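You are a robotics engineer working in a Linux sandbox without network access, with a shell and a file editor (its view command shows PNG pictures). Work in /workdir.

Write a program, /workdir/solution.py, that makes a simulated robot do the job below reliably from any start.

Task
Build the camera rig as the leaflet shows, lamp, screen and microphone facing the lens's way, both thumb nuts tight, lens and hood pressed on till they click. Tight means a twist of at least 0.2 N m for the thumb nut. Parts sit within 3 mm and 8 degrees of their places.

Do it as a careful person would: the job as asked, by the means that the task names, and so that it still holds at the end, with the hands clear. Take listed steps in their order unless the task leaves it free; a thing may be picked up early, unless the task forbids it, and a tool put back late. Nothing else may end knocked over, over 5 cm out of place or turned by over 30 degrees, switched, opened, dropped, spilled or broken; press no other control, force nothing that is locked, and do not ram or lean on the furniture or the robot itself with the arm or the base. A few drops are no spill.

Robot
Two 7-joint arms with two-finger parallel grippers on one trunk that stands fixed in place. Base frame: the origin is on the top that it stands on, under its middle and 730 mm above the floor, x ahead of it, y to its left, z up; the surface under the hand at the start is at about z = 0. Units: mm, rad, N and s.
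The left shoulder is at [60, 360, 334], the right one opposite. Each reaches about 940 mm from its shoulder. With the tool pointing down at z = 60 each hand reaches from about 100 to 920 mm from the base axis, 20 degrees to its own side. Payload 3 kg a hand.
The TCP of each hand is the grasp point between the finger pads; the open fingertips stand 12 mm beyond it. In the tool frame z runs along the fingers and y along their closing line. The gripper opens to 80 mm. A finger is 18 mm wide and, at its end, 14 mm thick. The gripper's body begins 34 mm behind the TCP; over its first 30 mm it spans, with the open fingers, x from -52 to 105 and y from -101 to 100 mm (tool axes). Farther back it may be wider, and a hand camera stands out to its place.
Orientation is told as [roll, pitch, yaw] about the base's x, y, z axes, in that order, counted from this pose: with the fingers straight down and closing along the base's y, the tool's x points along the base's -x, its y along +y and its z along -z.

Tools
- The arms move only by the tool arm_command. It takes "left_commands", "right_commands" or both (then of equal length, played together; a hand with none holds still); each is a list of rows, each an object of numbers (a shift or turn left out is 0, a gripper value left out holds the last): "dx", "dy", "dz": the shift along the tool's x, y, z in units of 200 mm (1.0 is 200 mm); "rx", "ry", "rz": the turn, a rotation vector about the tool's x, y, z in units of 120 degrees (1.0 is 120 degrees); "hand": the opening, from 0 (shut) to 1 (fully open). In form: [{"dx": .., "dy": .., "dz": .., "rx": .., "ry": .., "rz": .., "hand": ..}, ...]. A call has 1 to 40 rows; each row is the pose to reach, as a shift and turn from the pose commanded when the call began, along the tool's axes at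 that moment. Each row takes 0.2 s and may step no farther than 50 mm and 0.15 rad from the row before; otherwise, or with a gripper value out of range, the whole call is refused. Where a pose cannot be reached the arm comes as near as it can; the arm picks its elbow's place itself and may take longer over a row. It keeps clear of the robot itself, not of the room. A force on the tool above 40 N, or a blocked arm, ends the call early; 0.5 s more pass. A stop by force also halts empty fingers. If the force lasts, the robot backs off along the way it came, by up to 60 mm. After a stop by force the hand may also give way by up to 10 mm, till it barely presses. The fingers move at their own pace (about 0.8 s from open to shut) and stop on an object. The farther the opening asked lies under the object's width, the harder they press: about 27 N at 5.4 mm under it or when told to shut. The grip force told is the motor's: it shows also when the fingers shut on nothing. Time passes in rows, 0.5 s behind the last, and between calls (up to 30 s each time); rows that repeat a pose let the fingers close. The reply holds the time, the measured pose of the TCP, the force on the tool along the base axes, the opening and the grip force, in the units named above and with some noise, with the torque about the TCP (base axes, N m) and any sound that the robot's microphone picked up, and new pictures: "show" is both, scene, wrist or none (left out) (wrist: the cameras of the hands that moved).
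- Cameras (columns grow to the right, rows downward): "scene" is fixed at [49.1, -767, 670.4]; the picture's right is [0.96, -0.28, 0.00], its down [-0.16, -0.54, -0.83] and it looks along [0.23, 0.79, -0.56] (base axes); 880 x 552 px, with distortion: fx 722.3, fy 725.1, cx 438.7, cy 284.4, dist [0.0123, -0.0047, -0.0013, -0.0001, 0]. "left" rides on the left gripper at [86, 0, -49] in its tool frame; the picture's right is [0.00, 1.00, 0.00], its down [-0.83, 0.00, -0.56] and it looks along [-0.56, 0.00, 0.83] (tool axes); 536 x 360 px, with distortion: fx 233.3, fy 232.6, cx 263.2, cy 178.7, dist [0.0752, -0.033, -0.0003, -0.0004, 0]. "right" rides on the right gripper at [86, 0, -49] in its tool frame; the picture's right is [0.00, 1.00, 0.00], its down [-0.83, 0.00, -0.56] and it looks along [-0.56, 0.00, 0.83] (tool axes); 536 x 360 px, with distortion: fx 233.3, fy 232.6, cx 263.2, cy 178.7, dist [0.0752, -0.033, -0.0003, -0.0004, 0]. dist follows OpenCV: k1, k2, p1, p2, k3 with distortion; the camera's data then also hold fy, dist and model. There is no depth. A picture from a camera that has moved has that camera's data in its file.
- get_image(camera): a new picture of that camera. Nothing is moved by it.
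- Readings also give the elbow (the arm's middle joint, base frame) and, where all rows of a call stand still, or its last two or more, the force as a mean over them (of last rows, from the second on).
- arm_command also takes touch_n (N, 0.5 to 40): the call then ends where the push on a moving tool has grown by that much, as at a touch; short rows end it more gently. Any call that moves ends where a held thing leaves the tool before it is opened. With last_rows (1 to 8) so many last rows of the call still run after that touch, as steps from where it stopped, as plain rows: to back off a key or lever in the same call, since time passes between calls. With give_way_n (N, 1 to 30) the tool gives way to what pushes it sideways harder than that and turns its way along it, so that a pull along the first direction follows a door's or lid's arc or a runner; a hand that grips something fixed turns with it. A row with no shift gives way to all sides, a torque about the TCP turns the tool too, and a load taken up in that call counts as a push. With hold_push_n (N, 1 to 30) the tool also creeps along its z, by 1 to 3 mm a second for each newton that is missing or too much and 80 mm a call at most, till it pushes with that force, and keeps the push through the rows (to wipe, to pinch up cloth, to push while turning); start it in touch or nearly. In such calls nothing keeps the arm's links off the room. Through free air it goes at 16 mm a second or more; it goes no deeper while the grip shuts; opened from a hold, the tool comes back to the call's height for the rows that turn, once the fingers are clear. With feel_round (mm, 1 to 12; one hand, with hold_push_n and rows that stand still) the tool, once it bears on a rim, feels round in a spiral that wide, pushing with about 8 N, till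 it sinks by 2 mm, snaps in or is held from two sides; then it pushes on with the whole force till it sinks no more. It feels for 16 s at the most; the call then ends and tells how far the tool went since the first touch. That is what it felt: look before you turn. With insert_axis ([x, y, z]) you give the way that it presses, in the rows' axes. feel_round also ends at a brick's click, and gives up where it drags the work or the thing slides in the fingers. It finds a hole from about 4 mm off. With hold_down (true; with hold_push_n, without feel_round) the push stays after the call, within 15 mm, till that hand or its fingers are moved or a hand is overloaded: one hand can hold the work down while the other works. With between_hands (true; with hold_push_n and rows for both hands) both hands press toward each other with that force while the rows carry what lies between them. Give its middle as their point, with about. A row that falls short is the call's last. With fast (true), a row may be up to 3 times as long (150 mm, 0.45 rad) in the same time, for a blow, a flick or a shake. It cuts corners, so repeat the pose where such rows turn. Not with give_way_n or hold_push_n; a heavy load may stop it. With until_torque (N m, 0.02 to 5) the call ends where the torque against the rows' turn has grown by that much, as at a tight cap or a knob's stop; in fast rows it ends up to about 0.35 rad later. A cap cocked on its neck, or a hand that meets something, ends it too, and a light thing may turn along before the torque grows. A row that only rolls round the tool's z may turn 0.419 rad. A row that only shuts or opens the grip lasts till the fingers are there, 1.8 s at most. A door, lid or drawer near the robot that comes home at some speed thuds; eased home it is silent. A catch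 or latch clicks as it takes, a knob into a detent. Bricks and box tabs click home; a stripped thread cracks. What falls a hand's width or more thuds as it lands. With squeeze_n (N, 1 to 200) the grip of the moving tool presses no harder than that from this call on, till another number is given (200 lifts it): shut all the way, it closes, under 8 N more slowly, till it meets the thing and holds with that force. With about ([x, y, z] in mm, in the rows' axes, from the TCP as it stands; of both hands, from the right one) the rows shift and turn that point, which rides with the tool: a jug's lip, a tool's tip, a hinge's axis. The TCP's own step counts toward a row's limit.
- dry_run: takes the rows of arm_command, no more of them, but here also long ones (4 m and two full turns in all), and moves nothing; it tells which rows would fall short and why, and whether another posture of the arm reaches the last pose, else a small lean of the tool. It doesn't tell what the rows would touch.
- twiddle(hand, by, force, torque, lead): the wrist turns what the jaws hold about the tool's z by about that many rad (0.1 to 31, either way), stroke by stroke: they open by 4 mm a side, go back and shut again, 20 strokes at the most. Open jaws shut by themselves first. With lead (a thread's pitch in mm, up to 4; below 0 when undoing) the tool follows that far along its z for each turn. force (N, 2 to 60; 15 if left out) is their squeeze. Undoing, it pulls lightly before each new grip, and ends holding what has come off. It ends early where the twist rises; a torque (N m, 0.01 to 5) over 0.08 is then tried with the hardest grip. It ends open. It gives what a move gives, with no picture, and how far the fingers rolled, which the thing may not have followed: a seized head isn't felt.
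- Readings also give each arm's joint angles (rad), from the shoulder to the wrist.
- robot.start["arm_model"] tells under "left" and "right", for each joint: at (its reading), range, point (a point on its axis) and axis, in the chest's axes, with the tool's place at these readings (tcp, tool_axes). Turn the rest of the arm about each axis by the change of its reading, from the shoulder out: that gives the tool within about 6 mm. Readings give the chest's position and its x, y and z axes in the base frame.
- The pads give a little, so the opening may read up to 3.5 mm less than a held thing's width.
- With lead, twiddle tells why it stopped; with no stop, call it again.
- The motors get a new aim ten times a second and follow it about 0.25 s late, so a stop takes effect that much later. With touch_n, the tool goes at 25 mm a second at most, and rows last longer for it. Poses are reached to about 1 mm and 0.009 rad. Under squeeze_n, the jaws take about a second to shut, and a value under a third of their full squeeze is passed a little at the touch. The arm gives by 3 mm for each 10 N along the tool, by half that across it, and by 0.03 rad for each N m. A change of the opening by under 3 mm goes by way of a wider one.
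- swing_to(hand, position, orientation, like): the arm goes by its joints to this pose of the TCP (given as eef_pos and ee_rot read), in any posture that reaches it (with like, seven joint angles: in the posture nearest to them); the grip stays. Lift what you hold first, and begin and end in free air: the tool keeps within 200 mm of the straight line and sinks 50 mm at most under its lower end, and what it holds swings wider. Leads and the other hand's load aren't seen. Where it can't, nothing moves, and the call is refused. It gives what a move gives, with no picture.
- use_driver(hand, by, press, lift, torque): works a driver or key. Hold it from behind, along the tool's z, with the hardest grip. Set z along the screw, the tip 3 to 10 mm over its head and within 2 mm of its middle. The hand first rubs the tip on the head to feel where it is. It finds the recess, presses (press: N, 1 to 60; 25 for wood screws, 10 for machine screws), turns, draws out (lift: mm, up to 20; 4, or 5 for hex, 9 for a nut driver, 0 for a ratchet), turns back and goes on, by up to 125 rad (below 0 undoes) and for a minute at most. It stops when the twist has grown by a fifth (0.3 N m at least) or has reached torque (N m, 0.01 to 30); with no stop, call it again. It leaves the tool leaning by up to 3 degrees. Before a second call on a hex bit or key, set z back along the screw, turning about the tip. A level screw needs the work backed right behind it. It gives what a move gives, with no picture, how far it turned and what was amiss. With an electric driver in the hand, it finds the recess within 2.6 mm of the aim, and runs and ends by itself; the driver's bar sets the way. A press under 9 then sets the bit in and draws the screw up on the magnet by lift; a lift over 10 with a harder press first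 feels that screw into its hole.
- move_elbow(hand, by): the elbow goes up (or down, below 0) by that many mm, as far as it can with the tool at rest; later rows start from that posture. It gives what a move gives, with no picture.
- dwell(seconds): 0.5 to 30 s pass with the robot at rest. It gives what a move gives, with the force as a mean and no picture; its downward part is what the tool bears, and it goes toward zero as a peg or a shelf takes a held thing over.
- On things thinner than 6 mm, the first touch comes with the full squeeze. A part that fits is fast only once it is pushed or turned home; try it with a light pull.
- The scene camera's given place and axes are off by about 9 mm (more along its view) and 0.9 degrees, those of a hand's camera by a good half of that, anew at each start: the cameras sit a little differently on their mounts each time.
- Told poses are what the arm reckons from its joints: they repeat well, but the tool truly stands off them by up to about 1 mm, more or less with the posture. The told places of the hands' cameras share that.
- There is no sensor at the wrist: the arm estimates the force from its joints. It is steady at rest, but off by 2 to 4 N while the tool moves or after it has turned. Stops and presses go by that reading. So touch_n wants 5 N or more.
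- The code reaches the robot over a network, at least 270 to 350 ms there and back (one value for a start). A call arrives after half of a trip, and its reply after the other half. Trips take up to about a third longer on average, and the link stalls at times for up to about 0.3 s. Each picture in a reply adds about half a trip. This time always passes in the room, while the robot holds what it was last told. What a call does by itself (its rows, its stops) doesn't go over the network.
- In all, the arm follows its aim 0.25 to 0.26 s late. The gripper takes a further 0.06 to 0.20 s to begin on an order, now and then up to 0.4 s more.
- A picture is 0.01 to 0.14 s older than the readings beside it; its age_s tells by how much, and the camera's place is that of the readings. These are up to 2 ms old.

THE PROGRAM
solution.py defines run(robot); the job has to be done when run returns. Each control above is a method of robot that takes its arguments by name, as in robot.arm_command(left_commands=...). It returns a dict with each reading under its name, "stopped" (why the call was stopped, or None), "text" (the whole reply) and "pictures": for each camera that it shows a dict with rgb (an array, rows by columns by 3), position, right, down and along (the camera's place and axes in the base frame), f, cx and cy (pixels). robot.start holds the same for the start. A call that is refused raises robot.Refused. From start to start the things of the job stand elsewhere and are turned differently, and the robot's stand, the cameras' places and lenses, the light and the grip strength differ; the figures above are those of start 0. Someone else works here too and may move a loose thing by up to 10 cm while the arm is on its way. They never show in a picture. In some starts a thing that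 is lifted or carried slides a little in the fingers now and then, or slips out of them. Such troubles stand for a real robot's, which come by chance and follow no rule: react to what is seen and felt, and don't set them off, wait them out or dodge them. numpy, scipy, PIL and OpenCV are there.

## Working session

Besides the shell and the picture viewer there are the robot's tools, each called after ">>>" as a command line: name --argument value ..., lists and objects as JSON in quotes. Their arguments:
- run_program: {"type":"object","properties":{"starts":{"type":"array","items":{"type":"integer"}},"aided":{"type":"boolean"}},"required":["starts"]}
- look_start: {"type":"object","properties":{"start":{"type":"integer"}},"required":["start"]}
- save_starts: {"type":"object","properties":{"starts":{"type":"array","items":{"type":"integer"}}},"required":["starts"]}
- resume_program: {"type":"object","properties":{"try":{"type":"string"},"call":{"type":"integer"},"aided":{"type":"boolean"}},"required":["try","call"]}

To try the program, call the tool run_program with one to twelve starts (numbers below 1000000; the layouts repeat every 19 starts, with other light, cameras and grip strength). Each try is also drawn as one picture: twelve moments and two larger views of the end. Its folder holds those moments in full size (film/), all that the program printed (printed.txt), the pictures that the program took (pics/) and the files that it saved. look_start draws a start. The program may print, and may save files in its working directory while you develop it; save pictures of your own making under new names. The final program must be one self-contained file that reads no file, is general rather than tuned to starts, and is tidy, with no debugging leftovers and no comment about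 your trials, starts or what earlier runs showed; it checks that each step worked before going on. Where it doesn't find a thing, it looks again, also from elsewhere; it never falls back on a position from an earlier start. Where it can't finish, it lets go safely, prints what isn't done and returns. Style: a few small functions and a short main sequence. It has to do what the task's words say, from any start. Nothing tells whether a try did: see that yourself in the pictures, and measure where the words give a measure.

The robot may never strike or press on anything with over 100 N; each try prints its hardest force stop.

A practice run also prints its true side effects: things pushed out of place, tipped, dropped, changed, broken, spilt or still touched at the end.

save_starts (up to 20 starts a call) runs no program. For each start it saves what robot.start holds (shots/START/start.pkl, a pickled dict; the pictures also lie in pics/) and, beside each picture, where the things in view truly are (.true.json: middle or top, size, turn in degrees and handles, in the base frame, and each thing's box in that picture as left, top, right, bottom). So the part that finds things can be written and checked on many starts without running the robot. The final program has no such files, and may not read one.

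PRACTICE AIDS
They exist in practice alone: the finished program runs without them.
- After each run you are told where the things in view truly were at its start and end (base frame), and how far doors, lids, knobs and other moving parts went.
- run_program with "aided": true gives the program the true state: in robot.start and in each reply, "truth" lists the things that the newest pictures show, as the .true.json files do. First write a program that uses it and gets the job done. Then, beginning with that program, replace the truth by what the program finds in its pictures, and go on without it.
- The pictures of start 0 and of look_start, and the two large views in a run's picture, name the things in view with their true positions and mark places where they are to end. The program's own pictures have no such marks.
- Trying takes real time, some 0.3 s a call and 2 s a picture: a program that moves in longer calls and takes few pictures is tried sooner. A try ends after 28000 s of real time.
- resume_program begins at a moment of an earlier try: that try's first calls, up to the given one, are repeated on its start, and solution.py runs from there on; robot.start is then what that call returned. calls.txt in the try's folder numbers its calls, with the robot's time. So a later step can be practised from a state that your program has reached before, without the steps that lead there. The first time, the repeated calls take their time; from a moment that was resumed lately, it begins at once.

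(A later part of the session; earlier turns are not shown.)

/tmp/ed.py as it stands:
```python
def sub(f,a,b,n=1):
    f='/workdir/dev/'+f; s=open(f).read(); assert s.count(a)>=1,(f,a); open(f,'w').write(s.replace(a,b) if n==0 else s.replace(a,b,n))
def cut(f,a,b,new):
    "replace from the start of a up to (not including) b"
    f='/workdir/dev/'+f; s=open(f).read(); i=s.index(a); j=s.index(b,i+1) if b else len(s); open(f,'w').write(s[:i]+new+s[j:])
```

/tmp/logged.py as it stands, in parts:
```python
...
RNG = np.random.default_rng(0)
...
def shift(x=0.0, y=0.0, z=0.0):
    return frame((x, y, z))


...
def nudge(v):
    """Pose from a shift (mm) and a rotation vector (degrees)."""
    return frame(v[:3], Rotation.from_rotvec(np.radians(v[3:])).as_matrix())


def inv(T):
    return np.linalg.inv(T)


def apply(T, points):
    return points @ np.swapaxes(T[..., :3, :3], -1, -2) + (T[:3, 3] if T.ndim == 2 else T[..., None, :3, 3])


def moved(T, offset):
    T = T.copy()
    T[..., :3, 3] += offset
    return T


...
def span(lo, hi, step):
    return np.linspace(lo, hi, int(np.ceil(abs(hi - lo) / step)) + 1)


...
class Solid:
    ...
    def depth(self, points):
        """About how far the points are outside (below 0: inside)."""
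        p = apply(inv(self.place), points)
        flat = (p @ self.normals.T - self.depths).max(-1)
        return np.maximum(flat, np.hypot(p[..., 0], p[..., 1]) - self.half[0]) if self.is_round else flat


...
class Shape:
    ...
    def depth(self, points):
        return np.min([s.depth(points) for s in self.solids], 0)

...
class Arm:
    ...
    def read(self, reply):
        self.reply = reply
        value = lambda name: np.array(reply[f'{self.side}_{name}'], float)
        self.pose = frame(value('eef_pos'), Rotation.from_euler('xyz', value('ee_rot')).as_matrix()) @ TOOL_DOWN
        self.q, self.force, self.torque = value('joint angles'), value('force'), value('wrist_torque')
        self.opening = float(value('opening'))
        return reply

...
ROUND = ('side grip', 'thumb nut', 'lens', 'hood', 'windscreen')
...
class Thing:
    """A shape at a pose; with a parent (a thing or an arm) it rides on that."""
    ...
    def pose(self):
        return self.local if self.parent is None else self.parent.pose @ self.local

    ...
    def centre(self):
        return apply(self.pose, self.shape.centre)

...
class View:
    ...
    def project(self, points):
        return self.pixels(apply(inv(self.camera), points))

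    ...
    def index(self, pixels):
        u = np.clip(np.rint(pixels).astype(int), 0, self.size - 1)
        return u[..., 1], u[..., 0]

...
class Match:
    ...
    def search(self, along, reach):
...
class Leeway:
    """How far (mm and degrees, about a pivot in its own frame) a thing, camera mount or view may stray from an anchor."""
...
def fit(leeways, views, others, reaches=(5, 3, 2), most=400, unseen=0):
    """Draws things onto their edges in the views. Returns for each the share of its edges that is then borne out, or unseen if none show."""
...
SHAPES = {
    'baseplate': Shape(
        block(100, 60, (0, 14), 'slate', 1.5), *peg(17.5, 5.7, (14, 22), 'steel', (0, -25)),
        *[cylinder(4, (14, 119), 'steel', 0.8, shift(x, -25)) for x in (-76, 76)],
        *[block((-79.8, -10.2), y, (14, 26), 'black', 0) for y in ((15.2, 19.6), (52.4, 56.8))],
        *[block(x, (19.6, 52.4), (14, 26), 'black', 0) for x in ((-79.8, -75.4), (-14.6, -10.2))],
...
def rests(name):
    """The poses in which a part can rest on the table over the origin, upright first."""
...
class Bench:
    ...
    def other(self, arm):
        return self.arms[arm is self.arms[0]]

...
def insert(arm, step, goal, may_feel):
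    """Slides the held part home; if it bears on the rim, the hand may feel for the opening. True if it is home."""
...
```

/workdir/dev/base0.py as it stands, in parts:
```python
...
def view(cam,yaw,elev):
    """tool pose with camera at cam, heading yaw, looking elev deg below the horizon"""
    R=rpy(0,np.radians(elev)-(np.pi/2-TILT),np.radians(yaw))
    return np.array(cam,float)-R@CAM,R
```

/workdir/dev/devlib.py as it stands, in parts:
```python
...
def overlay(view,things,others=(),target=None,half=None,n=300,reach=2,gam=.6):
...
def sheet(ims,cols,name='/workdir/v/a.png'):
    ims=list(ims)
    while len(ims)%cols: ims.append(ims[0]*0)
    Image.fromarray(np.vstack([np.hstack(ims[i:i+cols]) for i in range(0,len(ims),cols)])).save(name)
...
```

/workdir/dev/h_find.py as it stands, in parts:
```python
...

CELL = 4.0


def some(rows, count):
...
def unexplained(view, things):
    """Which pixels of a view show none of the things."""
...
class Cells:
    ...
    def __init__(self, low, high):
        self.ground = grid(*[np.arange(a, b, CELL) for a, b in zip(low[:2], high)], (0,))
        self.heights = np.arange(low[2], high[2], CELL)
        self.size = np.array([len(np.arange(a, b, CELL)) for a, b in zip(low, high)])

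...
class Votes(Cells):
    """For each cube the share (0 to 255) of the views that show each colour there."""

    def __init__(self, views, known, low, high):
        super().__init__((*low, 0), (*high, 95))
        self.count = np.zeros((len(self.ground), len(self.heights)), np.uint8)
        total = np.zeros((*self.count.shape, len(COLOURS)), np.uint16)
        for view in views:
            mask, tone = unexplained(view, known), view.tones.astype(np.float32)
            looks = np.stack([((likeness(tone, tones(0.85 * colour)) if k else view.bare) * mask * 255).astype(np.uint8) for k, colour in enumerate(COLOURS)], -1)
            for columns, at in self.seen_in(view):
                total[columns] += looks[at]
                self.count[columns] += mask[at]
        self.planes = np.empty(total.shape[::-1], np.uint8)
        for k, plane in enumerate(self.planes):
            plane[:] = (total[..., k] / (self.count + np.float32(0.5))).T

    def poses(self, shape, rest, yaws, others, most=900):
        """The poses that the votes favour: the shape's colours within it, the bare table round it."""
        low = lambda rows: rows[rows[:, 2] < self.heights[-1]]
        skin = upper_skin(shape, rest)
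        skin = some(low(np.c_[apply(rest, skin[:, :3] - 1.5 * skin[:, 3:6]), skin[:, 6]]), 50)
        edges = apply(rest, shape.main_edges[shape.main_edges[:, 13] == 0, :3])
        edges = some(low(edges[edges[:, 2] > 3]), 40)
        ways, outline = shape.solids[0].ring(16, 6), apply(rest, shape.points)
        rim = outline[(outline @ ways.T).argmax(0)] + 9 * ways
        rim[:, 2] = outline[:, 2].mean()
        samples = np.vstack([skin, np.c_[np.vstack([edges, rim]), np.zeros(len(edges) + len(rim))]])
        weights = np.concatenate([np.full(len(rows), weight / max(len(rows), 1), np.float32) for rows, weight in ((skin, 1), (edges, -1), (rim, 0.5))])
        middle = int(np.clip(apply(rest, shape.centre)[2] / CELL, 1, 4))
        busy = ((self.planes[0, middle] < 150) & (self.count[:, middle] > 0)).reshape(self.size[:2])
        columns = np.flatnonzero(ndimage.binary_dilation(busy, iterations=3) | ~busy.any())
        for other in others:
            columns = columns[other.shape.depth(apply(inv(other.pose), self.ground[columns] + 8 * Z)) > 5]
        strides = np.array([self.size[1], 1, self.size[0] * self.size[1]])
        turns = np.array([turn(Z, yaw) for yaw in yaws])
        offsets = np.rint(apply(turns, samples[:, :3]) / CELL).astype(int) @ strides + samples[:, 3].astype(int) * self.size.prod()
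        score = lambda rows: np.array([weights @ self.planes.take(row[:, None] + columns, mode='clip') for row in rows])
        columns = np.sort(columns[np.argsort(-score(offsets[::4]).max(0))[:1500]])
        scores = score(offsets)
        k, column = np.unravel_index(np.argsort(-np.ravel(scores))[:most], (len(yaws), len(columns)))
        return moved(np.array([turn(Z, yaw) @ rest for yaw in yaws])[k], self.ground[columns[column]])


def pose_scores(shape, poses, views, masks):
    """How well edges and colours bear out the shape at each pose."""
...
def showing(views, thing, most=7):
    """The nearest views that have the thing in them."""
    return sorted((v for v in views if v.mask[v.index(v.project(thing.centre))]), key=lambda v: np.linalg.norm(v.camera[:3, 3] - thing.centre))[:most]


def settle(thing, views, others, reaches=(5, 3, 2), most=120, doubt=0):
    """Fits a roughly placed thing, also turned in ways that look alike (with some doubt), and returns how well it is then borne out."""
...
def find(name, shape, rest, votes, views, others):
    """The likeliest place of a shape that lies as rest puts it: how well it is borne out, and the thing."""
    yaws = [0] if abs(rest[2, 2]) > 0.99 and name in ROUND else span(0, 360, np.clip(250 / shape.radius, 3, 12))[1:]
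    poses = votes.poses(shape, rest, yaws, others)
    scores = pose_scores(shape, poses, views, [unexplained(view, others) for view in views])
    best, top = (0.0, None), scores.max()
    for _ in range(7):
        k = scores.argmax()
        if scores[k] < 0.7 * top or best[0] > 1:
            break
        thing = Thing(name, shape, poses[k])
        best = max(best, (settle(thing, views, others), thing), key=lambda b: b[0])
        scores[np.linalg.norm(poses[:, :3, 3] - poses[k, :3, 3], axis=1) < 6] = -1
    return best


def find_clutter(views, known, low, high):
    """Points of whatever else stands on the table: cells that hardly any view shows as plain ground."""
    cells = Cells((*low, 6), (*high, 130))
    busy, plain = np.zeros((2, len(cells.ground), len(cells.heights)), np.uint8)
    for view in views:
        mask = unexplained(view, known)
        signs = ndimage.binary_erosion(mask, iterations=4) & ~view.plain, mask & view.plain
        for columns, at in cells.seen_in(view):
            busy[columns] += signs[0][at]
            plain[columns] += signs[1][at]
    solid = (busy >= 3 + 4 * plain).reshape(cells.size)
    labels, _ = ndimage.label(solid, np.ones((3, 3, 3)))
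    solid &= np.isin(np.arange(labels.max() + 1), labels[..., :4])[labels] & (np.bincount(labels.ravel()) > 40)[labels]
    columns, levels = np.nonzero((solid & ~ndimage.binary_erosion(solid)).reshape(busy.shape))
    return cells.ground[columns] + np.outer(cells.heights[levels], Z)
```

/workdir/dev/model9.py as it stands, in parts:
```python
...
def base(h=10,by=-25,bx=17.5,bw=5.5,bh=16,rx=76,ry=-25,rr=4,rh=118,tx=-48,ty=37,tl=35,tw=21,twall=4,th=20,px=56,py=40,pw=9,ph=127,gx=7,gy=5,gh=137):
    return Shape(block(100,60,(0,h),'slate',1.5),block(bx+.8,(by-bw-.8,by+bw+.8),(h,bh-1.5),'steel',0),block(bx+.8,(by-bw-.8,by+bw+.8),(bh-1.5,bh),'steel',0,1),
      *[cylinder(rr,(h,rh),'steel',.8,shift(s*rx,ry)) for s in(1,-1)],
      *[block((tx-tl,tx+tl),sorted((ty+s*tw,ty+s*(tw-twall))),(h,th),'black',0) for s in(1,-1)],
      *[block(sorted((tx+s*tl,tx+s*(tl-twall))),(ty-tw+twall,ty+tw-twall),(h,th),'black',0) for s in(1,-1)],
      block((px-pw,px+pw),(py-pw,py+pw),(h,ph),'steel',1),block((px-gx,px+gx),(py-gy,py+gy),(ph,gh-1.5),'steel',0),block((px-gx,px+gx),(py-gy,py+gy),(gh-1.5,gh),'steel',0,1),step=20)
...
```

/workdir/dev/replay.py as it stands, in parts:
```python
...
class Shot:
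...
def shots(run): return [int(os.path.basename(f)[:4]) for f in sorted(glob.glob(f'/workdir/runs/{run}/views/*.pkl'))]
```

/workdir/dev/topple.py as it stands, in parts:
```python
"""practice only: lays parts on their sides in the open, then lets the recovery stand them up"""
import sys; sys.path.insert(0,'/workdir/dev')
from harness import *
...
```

View /workdir/v/a.png

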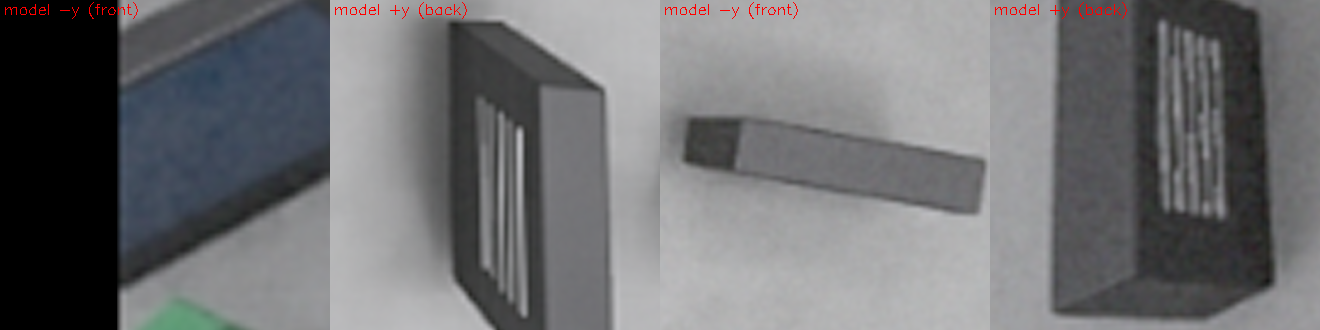

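```bash
cd /workdir; python3 - <<'E'
import glob,re
for f in sorted(glob.glob('runs/02[0567]_start*/calls.log')):
    L=open(f).read().split('\n'); out=[]
    for i,l in enumerate(L):
        if '!!!!!' in l:
            prev=next(x for x in L[i::-1] if re.match(r'\d',x) and 'get_image' not in x)
            m=re.search(r'^(\d+) t(\d+) (\w+).*-> (\[.*?\]).* o([\d.]+)',prev)
            nxt=next((x.split('#')[1].strip() for x in L[i+1:i+140] if 'look again' in x and float(re.search(r' (\d\.\d\d) ',x).group(1))>.7),'') if 'not where' in l else ''
            out.append(f"   {l.split('!!!!!')[1].strip()[:44]:44s} {m.group(1)} {m.group(3)[:5]} {re.sub(' +',' ',m.group(4))} o{m.group(5)} {'THUD' if 'thud' in prev else ''} {re.sub(' +',' ',nxt[11:])}" if m else l)
    if f[5:8]!='020': print(f.split('/')[1]); print('\n'.join(out[:8])) if out else None
E
```

```text
025_start23
   the shock mount is not where it was          55 arm_c [502.7 -98.7 27.1] o28.9  shock mount 1.10 [502.39 -98.87 -0. ]
   the shock mount is not where it was          77 arm_c [502.8 -98.5 26.7] o28.9  shock mount 1.08 [502.27 -98.67 -0. ]
   the shock mount is not where it was          100 arm_c [501.9 -98.1 26.9] o28.9  shock mount 1.10 [503.14 -97.6 0. ]
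   the shock mount is not where it was          122 arm_c [505.2 -97.6 27.2] o28.9  shock mount 1.11 [503.21 -98.58 -0. ]
   the shock mount is not where it was          144 arm_c [504.3 -98.4 27.2] o28.9  shock mount 1.09 [503.45 -98.85 0. ]
   the shock mount is not where it was          167 arm_c [503.1 -98.6 27.4] o28.5  shock mount 1.10 [504.05 -98.5 0. ]
   the shock mount is not where it was          189 arm_c [505.9 -98.9 27. ] o28.9  shock mount 1.08 [504.48 -99.94 0. ]
   the shock mount is not where it was          209 arm_c [502.5 -98.6 26.9] o29.6  shock mount 1.08 [ 504.11 -100.02 -0. ]
025_start25
025_start26
   the lamp is not where it was                 427 arm_c [ 414.2 -223.2 69.4] o1.4  lamp 1.26 [ 412.32 -222.71 0. ]
   the lamp is not where it was                 445 arm_c [ 413.7 -224.1 126.1] o0.0  lamp 1.26 [ 413.66 -222.72 -0. ]
   the microphone is not where it was           516 swing [ 438.1 -117.8 241.6] o18.6  
025_start27
   the bridge bar is not where it was           232 arm_c [154.2 -99.5 38.7] o0.0  bridge bar 1.13 [153.05 -99.59 -0. ]
025_start31
   the bridge bar has slid in the fingers       288 swing [329.9 429.9 480.2] o34.8  
025_start38
   the right arm does not get through           59 swing [295.6 174.2 136. ] o0.0 THUD 
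   the release plate is not where it was        65 swing [485.1 53.7 118. ] o0.0  release plate 1.05 [183.27 182.36 -0. ]
   the right arm does not get through           513 swing [532.7 -10.3 171.3] o34.6  
025_start43
   the power bank has slid in the fingers       89 swing [ 329.8 -429.9 480.5] o76.8  
   the right arm does not get through           254 swing [275.3 66.1 110.9] o0.0  
   the thumb nut is not where it was            255 swing [458.2 -80.2 162. ] o0.0  thumb nut 0.96 [278.54 69.33 -0. ]
   the right arm does not get through           378 swing [457.6 -87.5 126.6] o33.6  
   the right arm does not get through           380 swing [457.8 -89.2 127.2] o36.5  
   the right arm does not get through           382 swing [456.8 -93.7 128.1] o37.8  
   the shock mount is not where it was          535 arm_c [ 301. -134.5 62. ] o38.1  shock mount 1.10 [ 290.81 -246.71 -0. ]
025_start47
   the right arm does not get through           107 swing [ 442.5 -112.5 235.9] o0.0 THUD 
   the power bank is not where it was           108 swing [ 442.9 -111.5 95.1] o0.0  power bank 0.81 [464.08 37.16 0. ]
   the power bank is not where it was           127 arm_c [473.8 29.5 32.9] o39.6  power bank 0.89 [461.89 36.92 -0. ]
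   the power bank has moved                     143 arm_c [464.9 35. 87.7] o46.4  
   the power bank is not where it was           153 arm_c [469.7 31. 32.8] o39.6  power bank 0.91 [460.26 35.29 -0. ]
   the power bank is not where it was           172 arm_c [472.2 30. 33.2] o39.6  power bank 0.83 [460.09 35.84 -0. ]
   the left hand cannot get to its place        190 arm_c [463.9 31.7 44.3] o45.5  
   the left hand cannot get to its place        197 arm_c [465.1 32.3 44.1] o45.5  
026_start1
   the left arm finds no way to its side        92 arm_c [ 329.9 -429.9 479.8] o56.3  
026_start27
   the left arm does not get through            266 swing [341.9 30.9 215. ] o0.0  
026_start28
   the right arm does not get through           134 swing [431.3 46.5 166.3] o0.0  
   the battery has moved                        200 arm_c [672.5 195.2 66.2] o34.3  
   the battery is not where it was              210 swing [613.7 260.4 67.9] o3.5  battery 1.20 [630.26 271.51 9. ] [-1. -0. 0.]
   the windscreen is not where it was           759 swing [346.1 -24.9 251.2] o36.7  windscreen 0.90 [476.84 -2.05 14.72] [-0. 1. 0.]
026_start3
   the filter is not where it was               62 arm_c [ 378.3 -240.4 83.1] o33.1  
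026_start31
   the right arm finds no clear way             572 swing [329.5 430.5 480. ] o9.9  
026_start34
   the right hand cannot get to its place       115 arm_c [188.3 328.5 58.5] o49.0  
   the right arm does not get through           119 arm_c [188.5 329.9 75.4] o56.9  
026_start4
   the right arm does not get through           59 swing [245.1 44.9 125.1] o0.0  
026_start6
   the left arm does not get through            75 swing [670.4 423.7 259.3] o0.0 THUD 
027_start40
   the hood is not where it was                 450 arm_c [607.7 242.6 68.8] o68.0  hood 0.97 [581.07 248.45 0. ] [0. 0. 1.]
   the right hand cannot get to its place       613 arm_c [102. 205.7 93.6] o36.8  
   the right hand cannot get to its place       620 arm_c [111.7 208.1 100.1] o36.8  
   the right hand cannot get to its place       628 arm_c [102.8 205.5 93.3] o36.8  
   the right hand cannot get to its place       635 arm_c [112. 208. 99.8] o36.8  
   the right hand cannot get to its place       641 arm_c [117.8 223.2 60.5] o41.8  
027_start48
027_start49
   the release plate is not where it was        80 swing [334.9 -90.8 106.3] o0.0 THUD release plate 0.86 [ 71.23 291.27 20. ] [0. 1. 0.]
027_start51
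   the power bank is not where it was           94 arm_c [ 354.5 -338.5 89. ] o45.4  power bank 1.11 [ 452.69 -327.56 0. ] [-0. 0. 1.]
027_start52
   the release plate is not where it was        57 arm_c [188.9 44. 40.3] o0.0  release plate 1.04 [188.82 45.77 0. ] [0. 0. 1.]
   the right arm does not get through           101 swing [ 410.1 -376.7 150.4] o0.0  
027_start54
   the left arm finds no way to its side        466 swing [166.4 78.6 299.8] o28.8  
027_start55
   the left arm does not get through            602 arm_c [190.5 270.3 78.7] o19.8  
027_start56
```

```bash
cd /workdir; sed -n '/^605 /,/^655 /p' runs/027_start40/calls.log | grep -v "# rig" | cut -c1-175 | sed 's/M\[.*\] o/o/' | head -70; grep -A4 -E "^--- (613|641)$" runs/027_start40/texts.log | cut -c1-400; sed -n '/^462 /,/^470 /p' runs/027_start54/calls.log | grep -v "# rig"| cut -c1-175 | sed 's/M\[.*\] o/o/'; sed -n '/^597 /,/^607 /p' runs/027_start55/calls.log | grep -v "# rig"| cut -c1-250 | sed 's/M\[.*\] o/o/'
```

```text
605 t1425 arm_command {'right_commands': 4} -> [316.1 -46.  182.2] F[ 0.9 -0.7 -0.9] o36.8 g0.1  
606 get_image {'camera': 'right'}
      # seated windscreen 0.75 0.55 0.42 [-0.  -0.4 -0.   0.1 -0.  -0. ]
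      # ##### askew monitor
      # ===== pick monitor right w20 tilt 36 cost 2.2
607 t1457 arm_command {'right_commands': 1} -> [316.2 -46.1 182.2] F[ 1.  -0.8 -1.1] o36.8 g0.0  
608 t1460 swing_to {'hand': 'right', 'position': [399.84, -32.01, 303.76]} -> [400.1 -32.  304.1] F[-1.2 -1.4 -0.8] o36.8 g0.0  
609 t1462 swing_to {'hand': 'right', 'position': [502.25, -99.09, 293.95]} -> [501.7 -99.2 294.4] F[-2.2  1.2 -1.4] o36.8 g0.1  
610 t1464 swing_to {'hand': 'right', 'position': [97.31, 199.17, 105.44]} -> [ 96.5 198.7 104.9] F[-0.9  0.6  0.5] o36.8 g0.0  
611 t1465 arm_command {'right_commands': 1} -> [ 97.  198.7 105.1] F[-1.3  0.7  0.5] o36.8 g0.0  
612 get_image {'camera': 'right'}
      # close-up monitor [1.26] [0.51 0.03 0.09]
613 t1468 arm_command {'right_commands': 12, 'touch_n': 9} -> [102.  205.7  93.6] F[0.5 1.1 0.3] o36.8 g0.1  
      # SHORT
      # !!!!! the right hand cannot get to its place
614 t1469 arm_command {'right_commands': 2} -> [ 97.2 199.2 105.6] F[ 0.   0.9 -0.5] o36.8 g0.1  
      # ##### askew monitor
      # ===== pick monitor right w20 tilt -24 cost 3.4
615 t1500 arm_command {'right_commands': 1} -> [ 97.3 199.3 105.7] F[-0.2  0.5 -0.4] o36.8 g0.0  
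616 t1504 swing_to {'hand': 'right', 'position': [261.14, 85.64, 48.16]} -> [261.4  85.4  48. ] F[-1.1  0.3 -0.8] o36.8 g0.0  
617 t1508 swing_to {'hand': 'right', 'position': [108.97, 203.06, 111.35]} -> [108.7 203.4 111.3] F[ 2.6  0.5 -1.4] o36.8 g0.2  
618 t1510 arm_command {'right_commands': 1} -> [108.8 203.3 111.3] F[ 2.3  0.5 -1.5] o36.8 g0.0  
619 get_image {'camera': 'right'}
      # close-up monitor [1.14] [-0.45  1.01  0.03]
620 t1512 arm_command {'right_commands': 12, 'touch_n': 9} -> [111.7 208.1 100.1] F[ 0.3 -0.1  0. ] o36.8 g0.0  
      # SHORT
      # !!!!! the right hand cannot get to its place
621 t1513 arm_command {'right_commands': 2} -> [108.5 202.8 111.2] F[-0.3  0.2  0.6] o36.8 g0.0  
      # ##### askew monitor
      # ===== pick monitor right w20 tilt 36 cost 4.2
622 t1544 arm_command {'right_commands': 1} -> [108.5 202.7 111.2] F[-0.1 -0.2  0.9] o36.8 g0.1  
623 t1547 swing_to {'hand': 'right', 'position': [266.13, 93.63, 148.8]} -> [265.9  93.2 149.1] F[-3.4  0.   1.5] o36.8 g0.0  
624 t1550 swing_to {'hand': 'right', 'position': [151.62, 183.81, 114.56]} -> [150.9 183.3 114.6] F[-1.1 -0.7  2.4] o36.8 g0.2  
625 t1551 swing_to {'hand': 'right', 'position': [98.01, 198.24, 105.44]} -> [ 98.1 197.8 105.9] F[-2.1 -0.5  1.8] o36.8 g0.0  
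626 t1552 arm_command {'right_commands': 1} -> [ 98.3 197.6 105.7] F[-1.9 -0.5  1.7] o36.8 g0.0  
627 get_image {'camera': 'right'}
      # close-up monitor [1.29] [ 0.16 -0.73 -0.02]
628 t1554 arm_command {'right_commands': 12, 'touch_n': 9} -> [102.8 205.5  93.3] F[-0.6 -0.3 -0.3] o36.8 g0.1  
      # SHORT
      # !!!!! the right hand cannot get to its place
629 t1556 arm_command {'right_commands': 2} -> [ 98.3 197.9 105.6] F[-0.7  0.3 -1.3] o36.8 g0.1  
      # ##### askew monitor
      # ===== pick monitor right w20 tilt -24 cost 5.4
630 t1587 arm_command {'right_commands': 1} -> [ 98.2 197.9 105.4] F[-0.4 -0.2 -1.1] o36.8 g0.1  
631 t1589 swing_to {'hand': 'right', 'position': [301.98, 44.0, 74.36]} -> [301.8  43.8  74.6] F[-2.5  0.1 -1. ] o36.8 g0.1  
632 t1593 swing_to {'hand': 'right', 'position': [109.38, 203.02, 111.35]} -> [108.9 203.1 111.3] F[1.9 1.  0. ] o36.8 g0.1  
633 t1594 arm_command {'right_commands': 1} -> [108.9 203.1 111.3] F[ 2.1  1.3 -0.1] o36.8 g0.0  
634 get_image {'camera': 'right'}
      # close-up monitor [1.09] [-0.39  0.47  0.05]
635 t1596 arm_command {'right_commands': 12, 'touch_n': 9} -> [112.  208.   99.8] F[0.9 0.1 0.8] o36.8 g0.2  
      # SHORT
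      # !!!!! the right hand cannot get to its place
636 t1598 arm_command {'right_commands': 2} -> [109.1 203.4 111.4] F[ 0.1 -0.2 -0.4] o36.8 g0.1  
      # ##### askew monitor
      # ===== pick monitor right w20 tilt -24 cost 0.6
637 t1629 arm_command {'right_commands': 1} -> [109.  203.4 111.3] F[-0.4 -0.7 -0.9] o41.8 g0.1  
638 t1631 swing_to {'hand': 'right', 'position': [109.37, 205.7, 106.47]} -> [109.5 205.9 106.8] F[-0.9  0.6 -1. ] o41.8 g0.0  
639 t1632 arm_command {'right_commands': 1} -> [109.6 205.8 106.5] F[-0.6  0.2 -1. ] o41.8 g0.1  
640 get_image {'camera': 'right'}
      # close-up monitor [1.03] [0.31 0.48 0.22]
641 t1636 arm_command {'right_commands': 12, 'touch_n': 9} -> [117.8 223.2  60.5] F[-0.5 -1.6  0.9] o41.8 g0.1  
      # SHORT
      # !!!!! the right hand cannot get to its place
642 t1637 arm_command {'right_commands': 4} -> [109.5 206.1 106. ] F[-0.6 -1.5  0.8] o41.8 g0.0  
      # ##### askew monitor
      # ===== pick monitor right w20 tilt 36 cost 0.9
643 t1668 arm_command {'right_commands': 1} -> [109.5 206.1 106. ] F[-0.1 -1.6  1.1] o41.8 g0.1  
644 t1672 swing_to {'hand': 'right', 'position': [218.26, 126.12, 114.54]} -> [219.  126.1 114.9] F[-1.6 -0.8  1. ] o41.8 g0.1  
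645 t1674 swing_to {'hand': 'right', 'position': [127.86, 209.13, 105.78]} -> [127.3 208.9 105.9] F[-1.1 -2.4  1.6] o41.8 g0.1  
646 t1675 arm_command {'right_commands': 1} -> [127.7 209.  105.9] F[-1.3 -2.2  1.5] o41.8 g0.0  
--- 613
clock: 1467.5
left_eef_pos: [329.6, 430.1, 480.0]
left_ee_rot: [0.0, 0.002, 0.002]
left_force: [-1.4, 3.1, -1.6]
--
--- 641
clock: 1635.6
left_eef_pos: [329.6, 430.1, 480.0]
left_ee_rot: [0.0, 0.002, 0.002]
left_force: [-1.2, 1.7, -1.1]
462 get_image {'camera': 'right'}
      # grip 1 [0.74, 0.69, 0.55, 0.54] [0.46 0.18 0.47]
463 t1134 swing_to {'hand': 'left', 'position': [244.63, 149.5, 734.25]} -> [244.9 149.8 734.2] F[ 0.8 -0.3 -0.5] o28.8 g0.1  
464 t1137 swing_to {'hand': 'left', 'position': [134.55, 162.05, 412.94]} -> [135.2 161.8 412.7] F[ 1.7 -1.6  0.4] o28.8 g0.3  
465 t1138 swing_to {'hand': 'left', 'position': [127.73, 103.17, 346.69]} -> [128.  103.2 346.8] F[ 2.5 -0.9 -0.5] o28.8 g0.1  
466 t1140 swing_to {'hand': 'left', 'position': [165.64, 79.0, 299.69]} -> [166.4  78.6 299.8] F[ 1.9 -2.  -0.1] o28.8 g0.0  
467 get_image {'camera': 'left'}
      # !!!!! the left arm finds no way to its side
468 t1155 arm_command {'right_commands': 2} -> [381.9  78.2 246.6] F[ 1.  -1.2  0.9] o2.6 g19.7  
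469 t1167 swing_to {'hand': 'left', 'position': [96.28, 105.44, 421.62]} -> [ 96.6 105.1 421.8] F[ 2.5 -1.1 -0.7] o28.8 g0.0  
470 t1170 swing_to {'hand': 'left', 'position': [308.05, 176.14, 723.47]} -> [308.4 176.2 723.3] F[ 2.2 -1.7  1.1] o28.8 g0.1  
597 t1457 arm_command {'left_commands': 12, 'touch_n': 9} -> [212.3 236.2  50.2] F[0.7 0.4 2.2] o30.3 g0.0  
598 t1458 arm_command {'left_commands': 1} -> [212.4 236.3  50.2] F[0.3 0.1 1.7] o19.8 g33.4  
      # opening 19.80 20
599 t1460 arm_command {'left_commands': 4} -> [190.2 268.9  78.1] F[-0.4 -1.6 -1. ] o19.8 g33.2  
      # SHORT
600 t1461 swing_to {'hand': 'left', 'position': [212.26, 236.69, 66.47]} -> [212.5 236.7  67. ] F[-2.4  1.  -0.6] o19.8 g33.3  
601 swing_to {'hand': 'left', 'position': [186.48, 274.76, 80.26]} REFUSED it found no way there; nothing moved
602 t1464 arm_command {'left_commands': 10} -> [190.5 270.3  78.7] F[-1.7 -1.7 -1. ] o19.8 g33.4  
      # SHORT
      # !!!!! the left arm does not get through
603 t1467 swing_to {'hand': 'left', 'position': [386.65, 420.85, 74.47]} -> [387.2 421.2  74.5] F[-1.5 -0.2 -0.7] o19.8 g32.8  
604 get_image {'camera': 'left'}
      # grip 1 [1.36, 1.31] [-0.08 -0.2   0.49]
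605 t1468 arm_command {'left_commands': 1} -> [386.9 420.7  74.4] F[-0.7 -0.3 -0.6] o19.8 g32.2  
606 t1470 arm_command {'left_commands': 4, 'touch_n': 9} -> [386.6 420.7  55.5] F[0.7 0.8 0.8] o19.8 g33.3  
607 t1473 arm_command {'left_commands': 12, 'touch_n': 6} -> [386.8 420.6  50.6] F[-0.8  0.1  0.5] o19.8 g32.7 stopped in row 10 (left hand): the force on the tool changed by as much as was asked; the commanded pose now lies on t
```

```bash
cd /workdir; python3 - <<'E'
import sys; sys.path.insert(0,'/workdir/dev')
from replay import *
ims=[]
for n in shots('027_start49')[-22:]:
    s=Shot('027_start49',n); c=np.array([71,291,20.])
    p=s.view.project(c)
    if 0<p[0]<536 and 0<p[1]<360:
        im=overlay(s.view,[],s.things,target=c,half=70,n=260); cv2.putText(im,f'{n} {s.view.mask[s.view.index(p)]}',(3,14),0,.5,(255,0,0),1); ims.append(im)
sheet(ims,5)
E
cat dev/topple.py; cat dev/b_shapes.py | sed -n 1,133p
```

```text
"""practice only: lays parts on their sides in the open, then lets the recovery stand them up"""
import sys; sys.path.insert(0,'/workdir/dev')
from harness import *
import harness
from m_main import *
def lay(bench,part):
    picks=picks_of(bench,part,holds(part))
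    if not picks: clear_way(bench,part); picks=picks_of(bench,part,holds(part))
    stop=cheapest(picks); pick(bench,part,stop); arm=stop.arm
    spot=next(free_spots(bench,part,0))[0][:3,3]; poses=[]
    for k in range(60):
        R=turn(Z,RNG.uniform(0,360))@turn((X,Y)[part.name in('memory card','battery','microphone')],RNG.choice([-1,1])*RNG.uniform(45,70))
        P=R@shift(*-part.shape.centre); T=P@inv(part.local)
        low=min(apply(P,part.shape.points)[:,2].min()-25,(carried(hand_balls(arm.opening+20),T)@[0,0,1,-1]).min()-12)
        poses.append((-low,moved(T,spot-low*Z)))
    assert bench.go(arm,[p for _,p in sorted(poses,key=lambda p:p[0])])
    log('>>>>> let fall',part.name,part.centre)
    arm.set_opening(min(80,arm.opening+25))
    part.parent,part.local=None,shift(*part.centre[:2]); arm.held,arm.load,arm.way_back=None,arm.load[:0],[]
    arm.move(moved(arm.aim,90*Z))
def trial(robot,plan):
    bench,_=begin(Bench(robot),[],globals())
    persist(bench,explore)
    y=bench.named('baseplate')[0].pose[:2,3]
    for name in plan(robot):
        part=bench.named(name)[0]; t0=bench.robot.clock
        try:
            persist(bench,lay,part); save(bench,'_laid')
            bench.lost.append(part)
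            def task(bench):
                recover(bench,None)
                for arm in bench.arms:
                    if arm.held: put_away(bench,arm)
                stand_up(bench)
            persist(bench,task)
            print(name,'stands',bench.robot.clock-t0); log('>>>>> stands',name)
            look_round(bench,part.centre,200)
        except (Stuck,AssertionError) as e:
            print(name,'FAILED',e); log('>>>>> FAILED',name,e); bench.lost.clear()
            if has_fallen(part.name,part.pose): part.local=shift(*part.centre[:2])
            for arm in bench.arms:
                arm.back_out()
                if arm.held: arm.set_opening(80); arm.held.parent,arm.held.local=None,shift(*arm.held.centre[:2]); arm.held,arm.load=None,arm.load[:0]
from a_geometry import *
# ---------------------------------------------------------------- shapes made of blocks and cylinders

# Colours as seen beside the grey table, which counts as (1, 1, 1).
PALETTE = dict(table=(.92, .92, .92), black=(.35, .35, .37), hole=(.15, .15, .16), slate=(.47, .48, .52), steel=(1.25, 1.25, 1.28),
               white=(1.38, 1.37, 1.35), beige=(1.25, 1.19, 1.05), wood=(1.0, .82, .61), gold=(1.2, 1.0, .5), amber=(1.45, .88, .32),
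               red=(.98, .36, .32), brown=(.67, .5, .43), green=(.45, .84, .58), blue=(.43, .6, .96), screen=(.44, .5, .63),
               glass=(.07, .09, .2), leds=(1.3, 1.2, 1.0), vents=(.8, .8, .82), open=(.6, .6, .6))
COLOURS = np.array(list(PALETTE.values()), np.float32)
UNSURE = [list(PALETTE).index(name) for name in ('steel', 'open')]
EDGE_STEP = 2.0


class Solid:
    """A block (narrower at the top by taper) or an upright cylinder, with softened edges."""

    def __init__(self, place, half, colour, soft, taper=0.0, is_round=False):
        self.place, self.half, self.soft, self.taper, self.is_round = place, np.array(half, float), soft, taper, is_round
        self.colour = list(PALETTE).index(colour)
        slope = taper / (2 * half[2])
        self.normals = unit(np.array([X + slope * Z, -X + slope * Z, Y + slope * Z, -Y + slope * Z, Z, -Z]))
        self.depths = (self.normals * (np.array([X, -X, Y, -Y, Z, -Z]) * self.corner(np.array([1, 1, 0])) + [0, 0, 1] * np.array([[0]] * 4 + [[1], [-1]]) * half[2])).sum(1)
        rim = self.ring(half[0], 8) if is_round else grid((-1, 1), (-1, 1), (0,))
        self.hull = apply(place, self.corner(np.vstack([rim + Z, rim - Z])))

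    def placed(self, pose):
        other = copy.copy(self)
        other.place, other.hull = pose @ self.place, apply(pose, self.hull)
        return other

    def corner(self, signs):
        """Points given by shares (-1 to 1) of the half sizes."""
        return signs * (self.half - self.taper * (signs[..., 2:] + 1) / 2 * [1, 1, 0])

    def ring(self, radius, step):
        angle = np.linspace(0, 2 * np.pi, max(12, int(2 * np.pi * radius / step)), endpoint=False)
        return np.c_[np.cos(angle), np.sin(angle), 0 * angle]

    def edges(self):
        """Rows of: centre of the softened edge, tangent, the two face normals, radius, side (of a cylinder's outline)."""
        rows = []

        def add(points, tangent, a, b, radius, side=0):
            one = np.ones((len(points), 1))
            core = points - (not side) * radius * (a + b) / (1 + (one * a * b).sum(1, keepdims=True))
            R = self.place[:3, :3].T
            rows.append(np.c_[apply(self.place, core), one * tangent @ R, one * a @ R, one * b @ R, one * radius, one * side])

        def shares(length):
            count = int(max(length - 2 * self.soft - 1, 0) / EDGE_STEP + 0.5)
            return ((np.arange(count) + 0.5) / max(count, 1) * 2 - 1)[:, None] * (1 - (2 * self.soft + 1) / length)

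        if self.is_round:
            out = self.ring(self.half[0], EDGE_STEP)
            for sign in (1, -1):
                add(out * self.half[0] + sign * self.half[2] * Z, np.cross(Z, out), out, sign * Z, self.soft)
                add(shares(2 * self.half[2]) * self.half[2] * Z, Z, X, Y, self.half[0], sign)
        else:
            faces = np.array([X, -X, Y, -Y, Z, -Z])
            for i, j in itertools.combinations(range(6), 2):
                along = np.abs(np.cross(faces[i], faces[j]))
                if along.any():
                    points = self.corner(faces[i] + faces[j] + shares(2 * self.half @ along) * along)
                    add(points, unit(np.cross(self.normals[i], self.normals[j])), self.normals[i], self.normals[j], self.soft)
        return np.vstack(rows)

    def skin(self, step):
        """Rows of: surface point, normal, colour."""
        if self.is_round:
            radius, _, height = self.half
            out = self.ring(radius, step)
            sheets = [(out * radius + z * Z, out) for z in span(-height, height, step)]
            sheets += [(self.ring(r, step) * r + sign * height * Z, sign * Z) for r in span(0.5, radius - 0.5, step) for sign in (1, -1)]
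        else:
            sheets = [(self.corner(grid(*[span(-1, 1, step / self.half[k]) if k != i // 2 else [1 - 2 * (i % 2)] for k in range(3)])), normal)
                      for i, normal in enumerate(self.normals)]
        return np.vstack([np.c_[apply(self.place, p), np.broadcast_to(n, p.shape) @ self.place[:3, :3].T, np.full(len(p), self.colour)]
                          for p, n in sheets])

    def depth(self, points):
        """About how far the points are outside (below 0: inside)."""
        p = apply(inv(self.place), points)
        flat = (p @ self.normals.T - self.depths).max(-1)
        return np.maximum(flat, np.hypot(p[..., 0], p[..., 1]) - self.half[0]) if self.is_round else flat


def block(x, y, z, colour, soft=0.3, taper=0.0):
    """A block from its extents, each (low, high) or a half width."""
    lo, hi = np.array([(-e, e) if np.isscalar(e) else e for e in (x, y, z)], float).T
    return Solid(shift(*(lo + hi) / 2), (hi - lo) / 2, colour, soft, taper)


def cylinder(radius, z, colour, soft=0.2, at=np.eye(4)):
    return Solid(at @ shift(z=sum(z) / 2), (radius, radius, (z[1] - z[0]) / 2), colour, soft, is_round=True)


class Shape:
    """A rigid thing: its solids, their edges and points on its surface."""

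    def __init__(self, *solids, step=3.0):
        self.solids = solids
        self.edges = np.vstack([s.edges() for s in solids])
        self.main_edges = np.vstack([s.edges() for s in solids if s.half.min() > 1 or s is solids[0]])
        self.local = np.array([inv(s.place) for s in solids])
        self.normals, self.depths = np.array([s.normals for s in solids]), np.array([s.depths for s in solids])
        self.radii = np.array([s.half[0] if s.is_round else 1e4 for s in solids])
        self.colours = np.array([s.colour for s in solids])
        skin = np.vstack([s.skin(step) for s in solids])
        self.skin = skin[self.depth(skin[:, :3] + 0.05 * skin[:, 3:6]) > 0]
        self.points = self.skin[:, :3]
        self.centre = (self.points.min(0) + self.points.max(0)) / 2
        self.radius = np.linalg.norm(self.points - self.centre, axis=1).max()

    def depth(self, points):
        return np.min([s.depth(points) for s in self.solids], 0)

    def cast(self, origin, rays):
        """Where rays (origin + t * ray) first meet the shape: t (or infinity), the colour and the normal."""
        o = self.local[:, :3, :3] @ origin + self.local[:, :3, 3]
        d = rays @ self.local[:, :3, :3].transpose(0, 2, 1)
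        rate = self.normals @ d.transpose(0, 2, 1) + 1e-12
        t = (self.depths - (self.normals @ o[..., None])[..., 0])[..., None] / rate
        entries = np.where(rate < 0, t, -np.inf)
        a, b = d[..., 0] ** 2 + d[..., 1] ** 2 + 1e-12, d[..., 0] * o[:, None, 0] + d[..., 1] * o[:, None, 1]
        square = b * b - a * (o[:, 0] ** 2 + o[:, 1] ** 2 - self.radii ** 2)[:, None]
        root = np.sqrt(np.abs(square))
        wall = (-b - root) / a
        enter, leave = np.maximum(entries.max(1), wall), np.minimum(np.where(rate > 0, t, np.inf).min(1), (root - b) / a)
        enter[(square < 0) | (enter > leave) | (enter < 0)] = np.inf
        k, n = enter.argmin(0), np.arange(len(rays))
        normal = np.where((enter[k, n] == wall[k, n])[:, None], unit((o[k] + wall[k, n, None] * d[k, n]) * [1, 1, 0]),
                          self.normals[k, entries[k, :, n].argmax(1)])
        return enter[k, n], self.colours[k], (normal[:, None] @ self.local[k, :3, :3])[:, 0]
```

View /workdir/v/a.png

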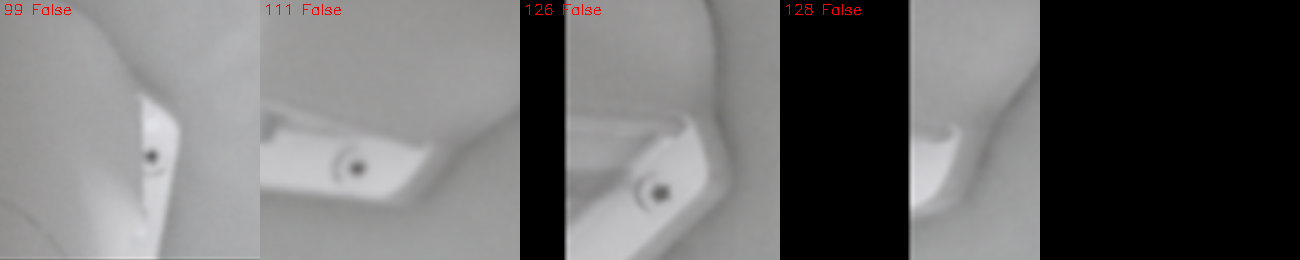

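```bash
cd /workdir; cat > /tmp/e3.py <<'E'
import sys; sys.path.insert(0,'/tmp')
from ed import *
sub('h_find.py',"""    def __init__(self, views, known, low, high):
        super().__init__((*low, 0), (*high, 95))
""","""    def __init__(self, views, known, low, high, top=95):
        super().__init__((*low, 0), (*high, top))
""")
sub('h_find.py',"""    def poses(self, shape, rest, yaws, others, most=900):
        \"\"\"The poses that the votes favour: the shape's colours within it, the bare table round it.\"\"\"
        low =""","""    def poses(self, name, shape, rest, others, most=900):
        \"\"\"The poses that the votes favour: the shape's colours within it, the bare table round it.\"\"\"
        yaws = [0] if abs(rest[2, 2]) > 0.99 and name in ROUND else span(0, 360, np.clip(250 / shape.radius, 3, 12))[1:]
        low =""")
sub('h_find.py',"""    yaws = [0] if abs(rest[2, 2]) > 0.99 and name in ROUND else span(0, 360, np.clip(250 / shape.radius, 3, 12))[1:]
    poses = votes.poses(shape, rest, yaws, others)
""","""    poses = votes.poses(name, shape, rest, others)
""")
sub('h_find.py',"def find_clutter(",'''def tumbled(shape, poses, views, masks):
    """The best pose that comes of shaking the poses every way, less and less, and keeping the better ones."""
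    middle = shift(*shape.centre)
    for share in (1, 1, 0.7, 0.5, 0.3, 0.2):
        kept = poses[np.argsort(-pose_scores(shape, poses, views, masks))[:40]]
        poses = np.array([pose @ middle @ nudge(share * RNG.normal(0, ASLANT) * bool(k)) @ inv(middle) for pose in kept for k in range(30)])
    return poses[pose_scores(shape, poses, views, masks).argmax()]


def settle_aslant(thing, views, others):
    """Fits a part that may lean on other things, and returns how well it is then borne out; not at all if it floats or sinks into them."""
    views = showing(views, thing)
    fit([Leeway(thing, ASLANT, shift(*thing.shape.centre))], views, others, (5, 3, 2, 2), 120)
    points = thing.points()[::3]
    apart = min(points[:, 2].min(), *[other.shape.depth(apply(inv(other.pose), points)).min() for other in others])
    return settle(thing, views, others, (2,), doubt=0.1) * (abs(apart) < 3.5)


def find_aslant(name, levels, area, views, others, masking):
    """The likeliest place in an area of a part that lies at any slant on one of the levels: how well it is borne out, and the thing."""
    shape, votes, masks = SHAPES[name], Votes(views, masking, *area, max(levels) + 70), [unexplained(view, masking) for view in views]
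    things = [Thing(name, shape, tumbled(shape, np.vstack([votes.poses(name, shape, moved(rest, level * Z), [], 200) for level in levels]), views, masks))
              for rest in rests(name)]
    return max(((settle_aslant(thing, views, others), thing) for thing in things), key=lambda find: find[0])


def find_clutter(''')
sub('h_find.py',"CELL = 4.0\n","CELL = 4.0\nASLANT = np.array([4, 4, 4, 11, 11, 11.0])\n")
E
python3 /tmp/e3.py; cat > /tmp/rig49.py <<'E'
import sys; sys.path.insert(0,'/workdir/dev')
from replay import *
import h_find
run='027_start49'; N=shots(run); print(N[-28:])
o=h_find.settle_aslant
def sa(t,v,ot):
    a=t.pose; r=o(t,v,ot); print('  ',a[:3,3].round(),a[2,:3].round(2),'->',t.centre.round(1),t.pose[2,:3].round(2),round(r,2),round(settle(t,v,ot,(2,)),2)); return r
h_find.settle_aslant=sa
for ns in ([84,86,88,90],[n for n in N if n>90]):
    S=[Shot(run,n) for n in ns]; V=[s.view for s in S]; T=[t for t in S[0].things if t.name!='release plate']; base=S[0].base
    t0=time.time(); c=base.centre[:2]
    b,t=find_aslant('release plate',(6,14,26),(c-170,c+170),V,T,[x for x in T if x is not base]); print(b,t.centre,time.time()-t0)
    if len(ns)==4: sheet([overlay(v,[t],T+[t],target=t.centre,half=60,n=330) for v in V],4)
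E
python3 /tmp/rig49.py
```

```text
[69, 73, 84, 86, 88, 90, 93, 95, 97, 99, 101, 103, 105, 107, 109, 111, 114, 116, 118, 120, 122, 124, 126, 128, 130, 132, 134, 136]
   [400. -83.  23.] [ 0.08 -0.02  1.  ] -> [399.3 -85.4  34.8] [ 0.08 -0.04  1.  ] 0.73 0.73
   [401. -85.  22.] [ 0.08  0.66 -0.75] -> [403.7 -83.7  21. ] [ 0.08  0.5  -0.86] 0.0 0.64
   [399. -86.  36.] [ 0.1   0.03 -0.99] -> [399.5 -84.6  26. ] [ 0.08  0.02 -1.  ] 0.95 0.95
   [400. -86.  37.] [ 0.11 -0.03 -0.99] -> [399.5 -84.6  26. ] [ 0.08  0.02 -1.  ] 0.95 0.95
   [400. -81.  40.] [-0.33  0.94 -0.01] -> [408.9 -80.8  39.4] [-0.2   0.98  0.01] 0.37 0.37
0.9464622419089632 [399.5  -84.56  26.  ] 14.230622053146362
   [398. -83.  26.] [-0.16 -0.09  0.98] -> [398.6 -84.6  34.8] [-0.09  0.03  1.  ] 0.81 0.81
   [392. -90.  26.] [0.45 0.89 0.12] -> [381.7 -90.6  26.1] [0.17 0.98 0.06] 0.0 0.6
   [398. -86.  34.] [-0.12  0.19 -0.97] -> [398.1 -83.9  25.8] [-0.08  0.07 -0.99] 1.09 1.07
   [400. -85.  36.] [ 0.09 -0.19 -0.98] -> [398.2 -83.9  25.8] [ 0.08 -0.06 -1.  ] 1.11 1.08
   [398. -82.  43.] [-0.14  0.05 -0.99] -> [398.5 -83.8  26.2] [ 0.09 -0.03 -1.  ] 1.1 1.1
1.1084031706146704 [398.21 -83.84  25.79] 31.949668645858765
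```

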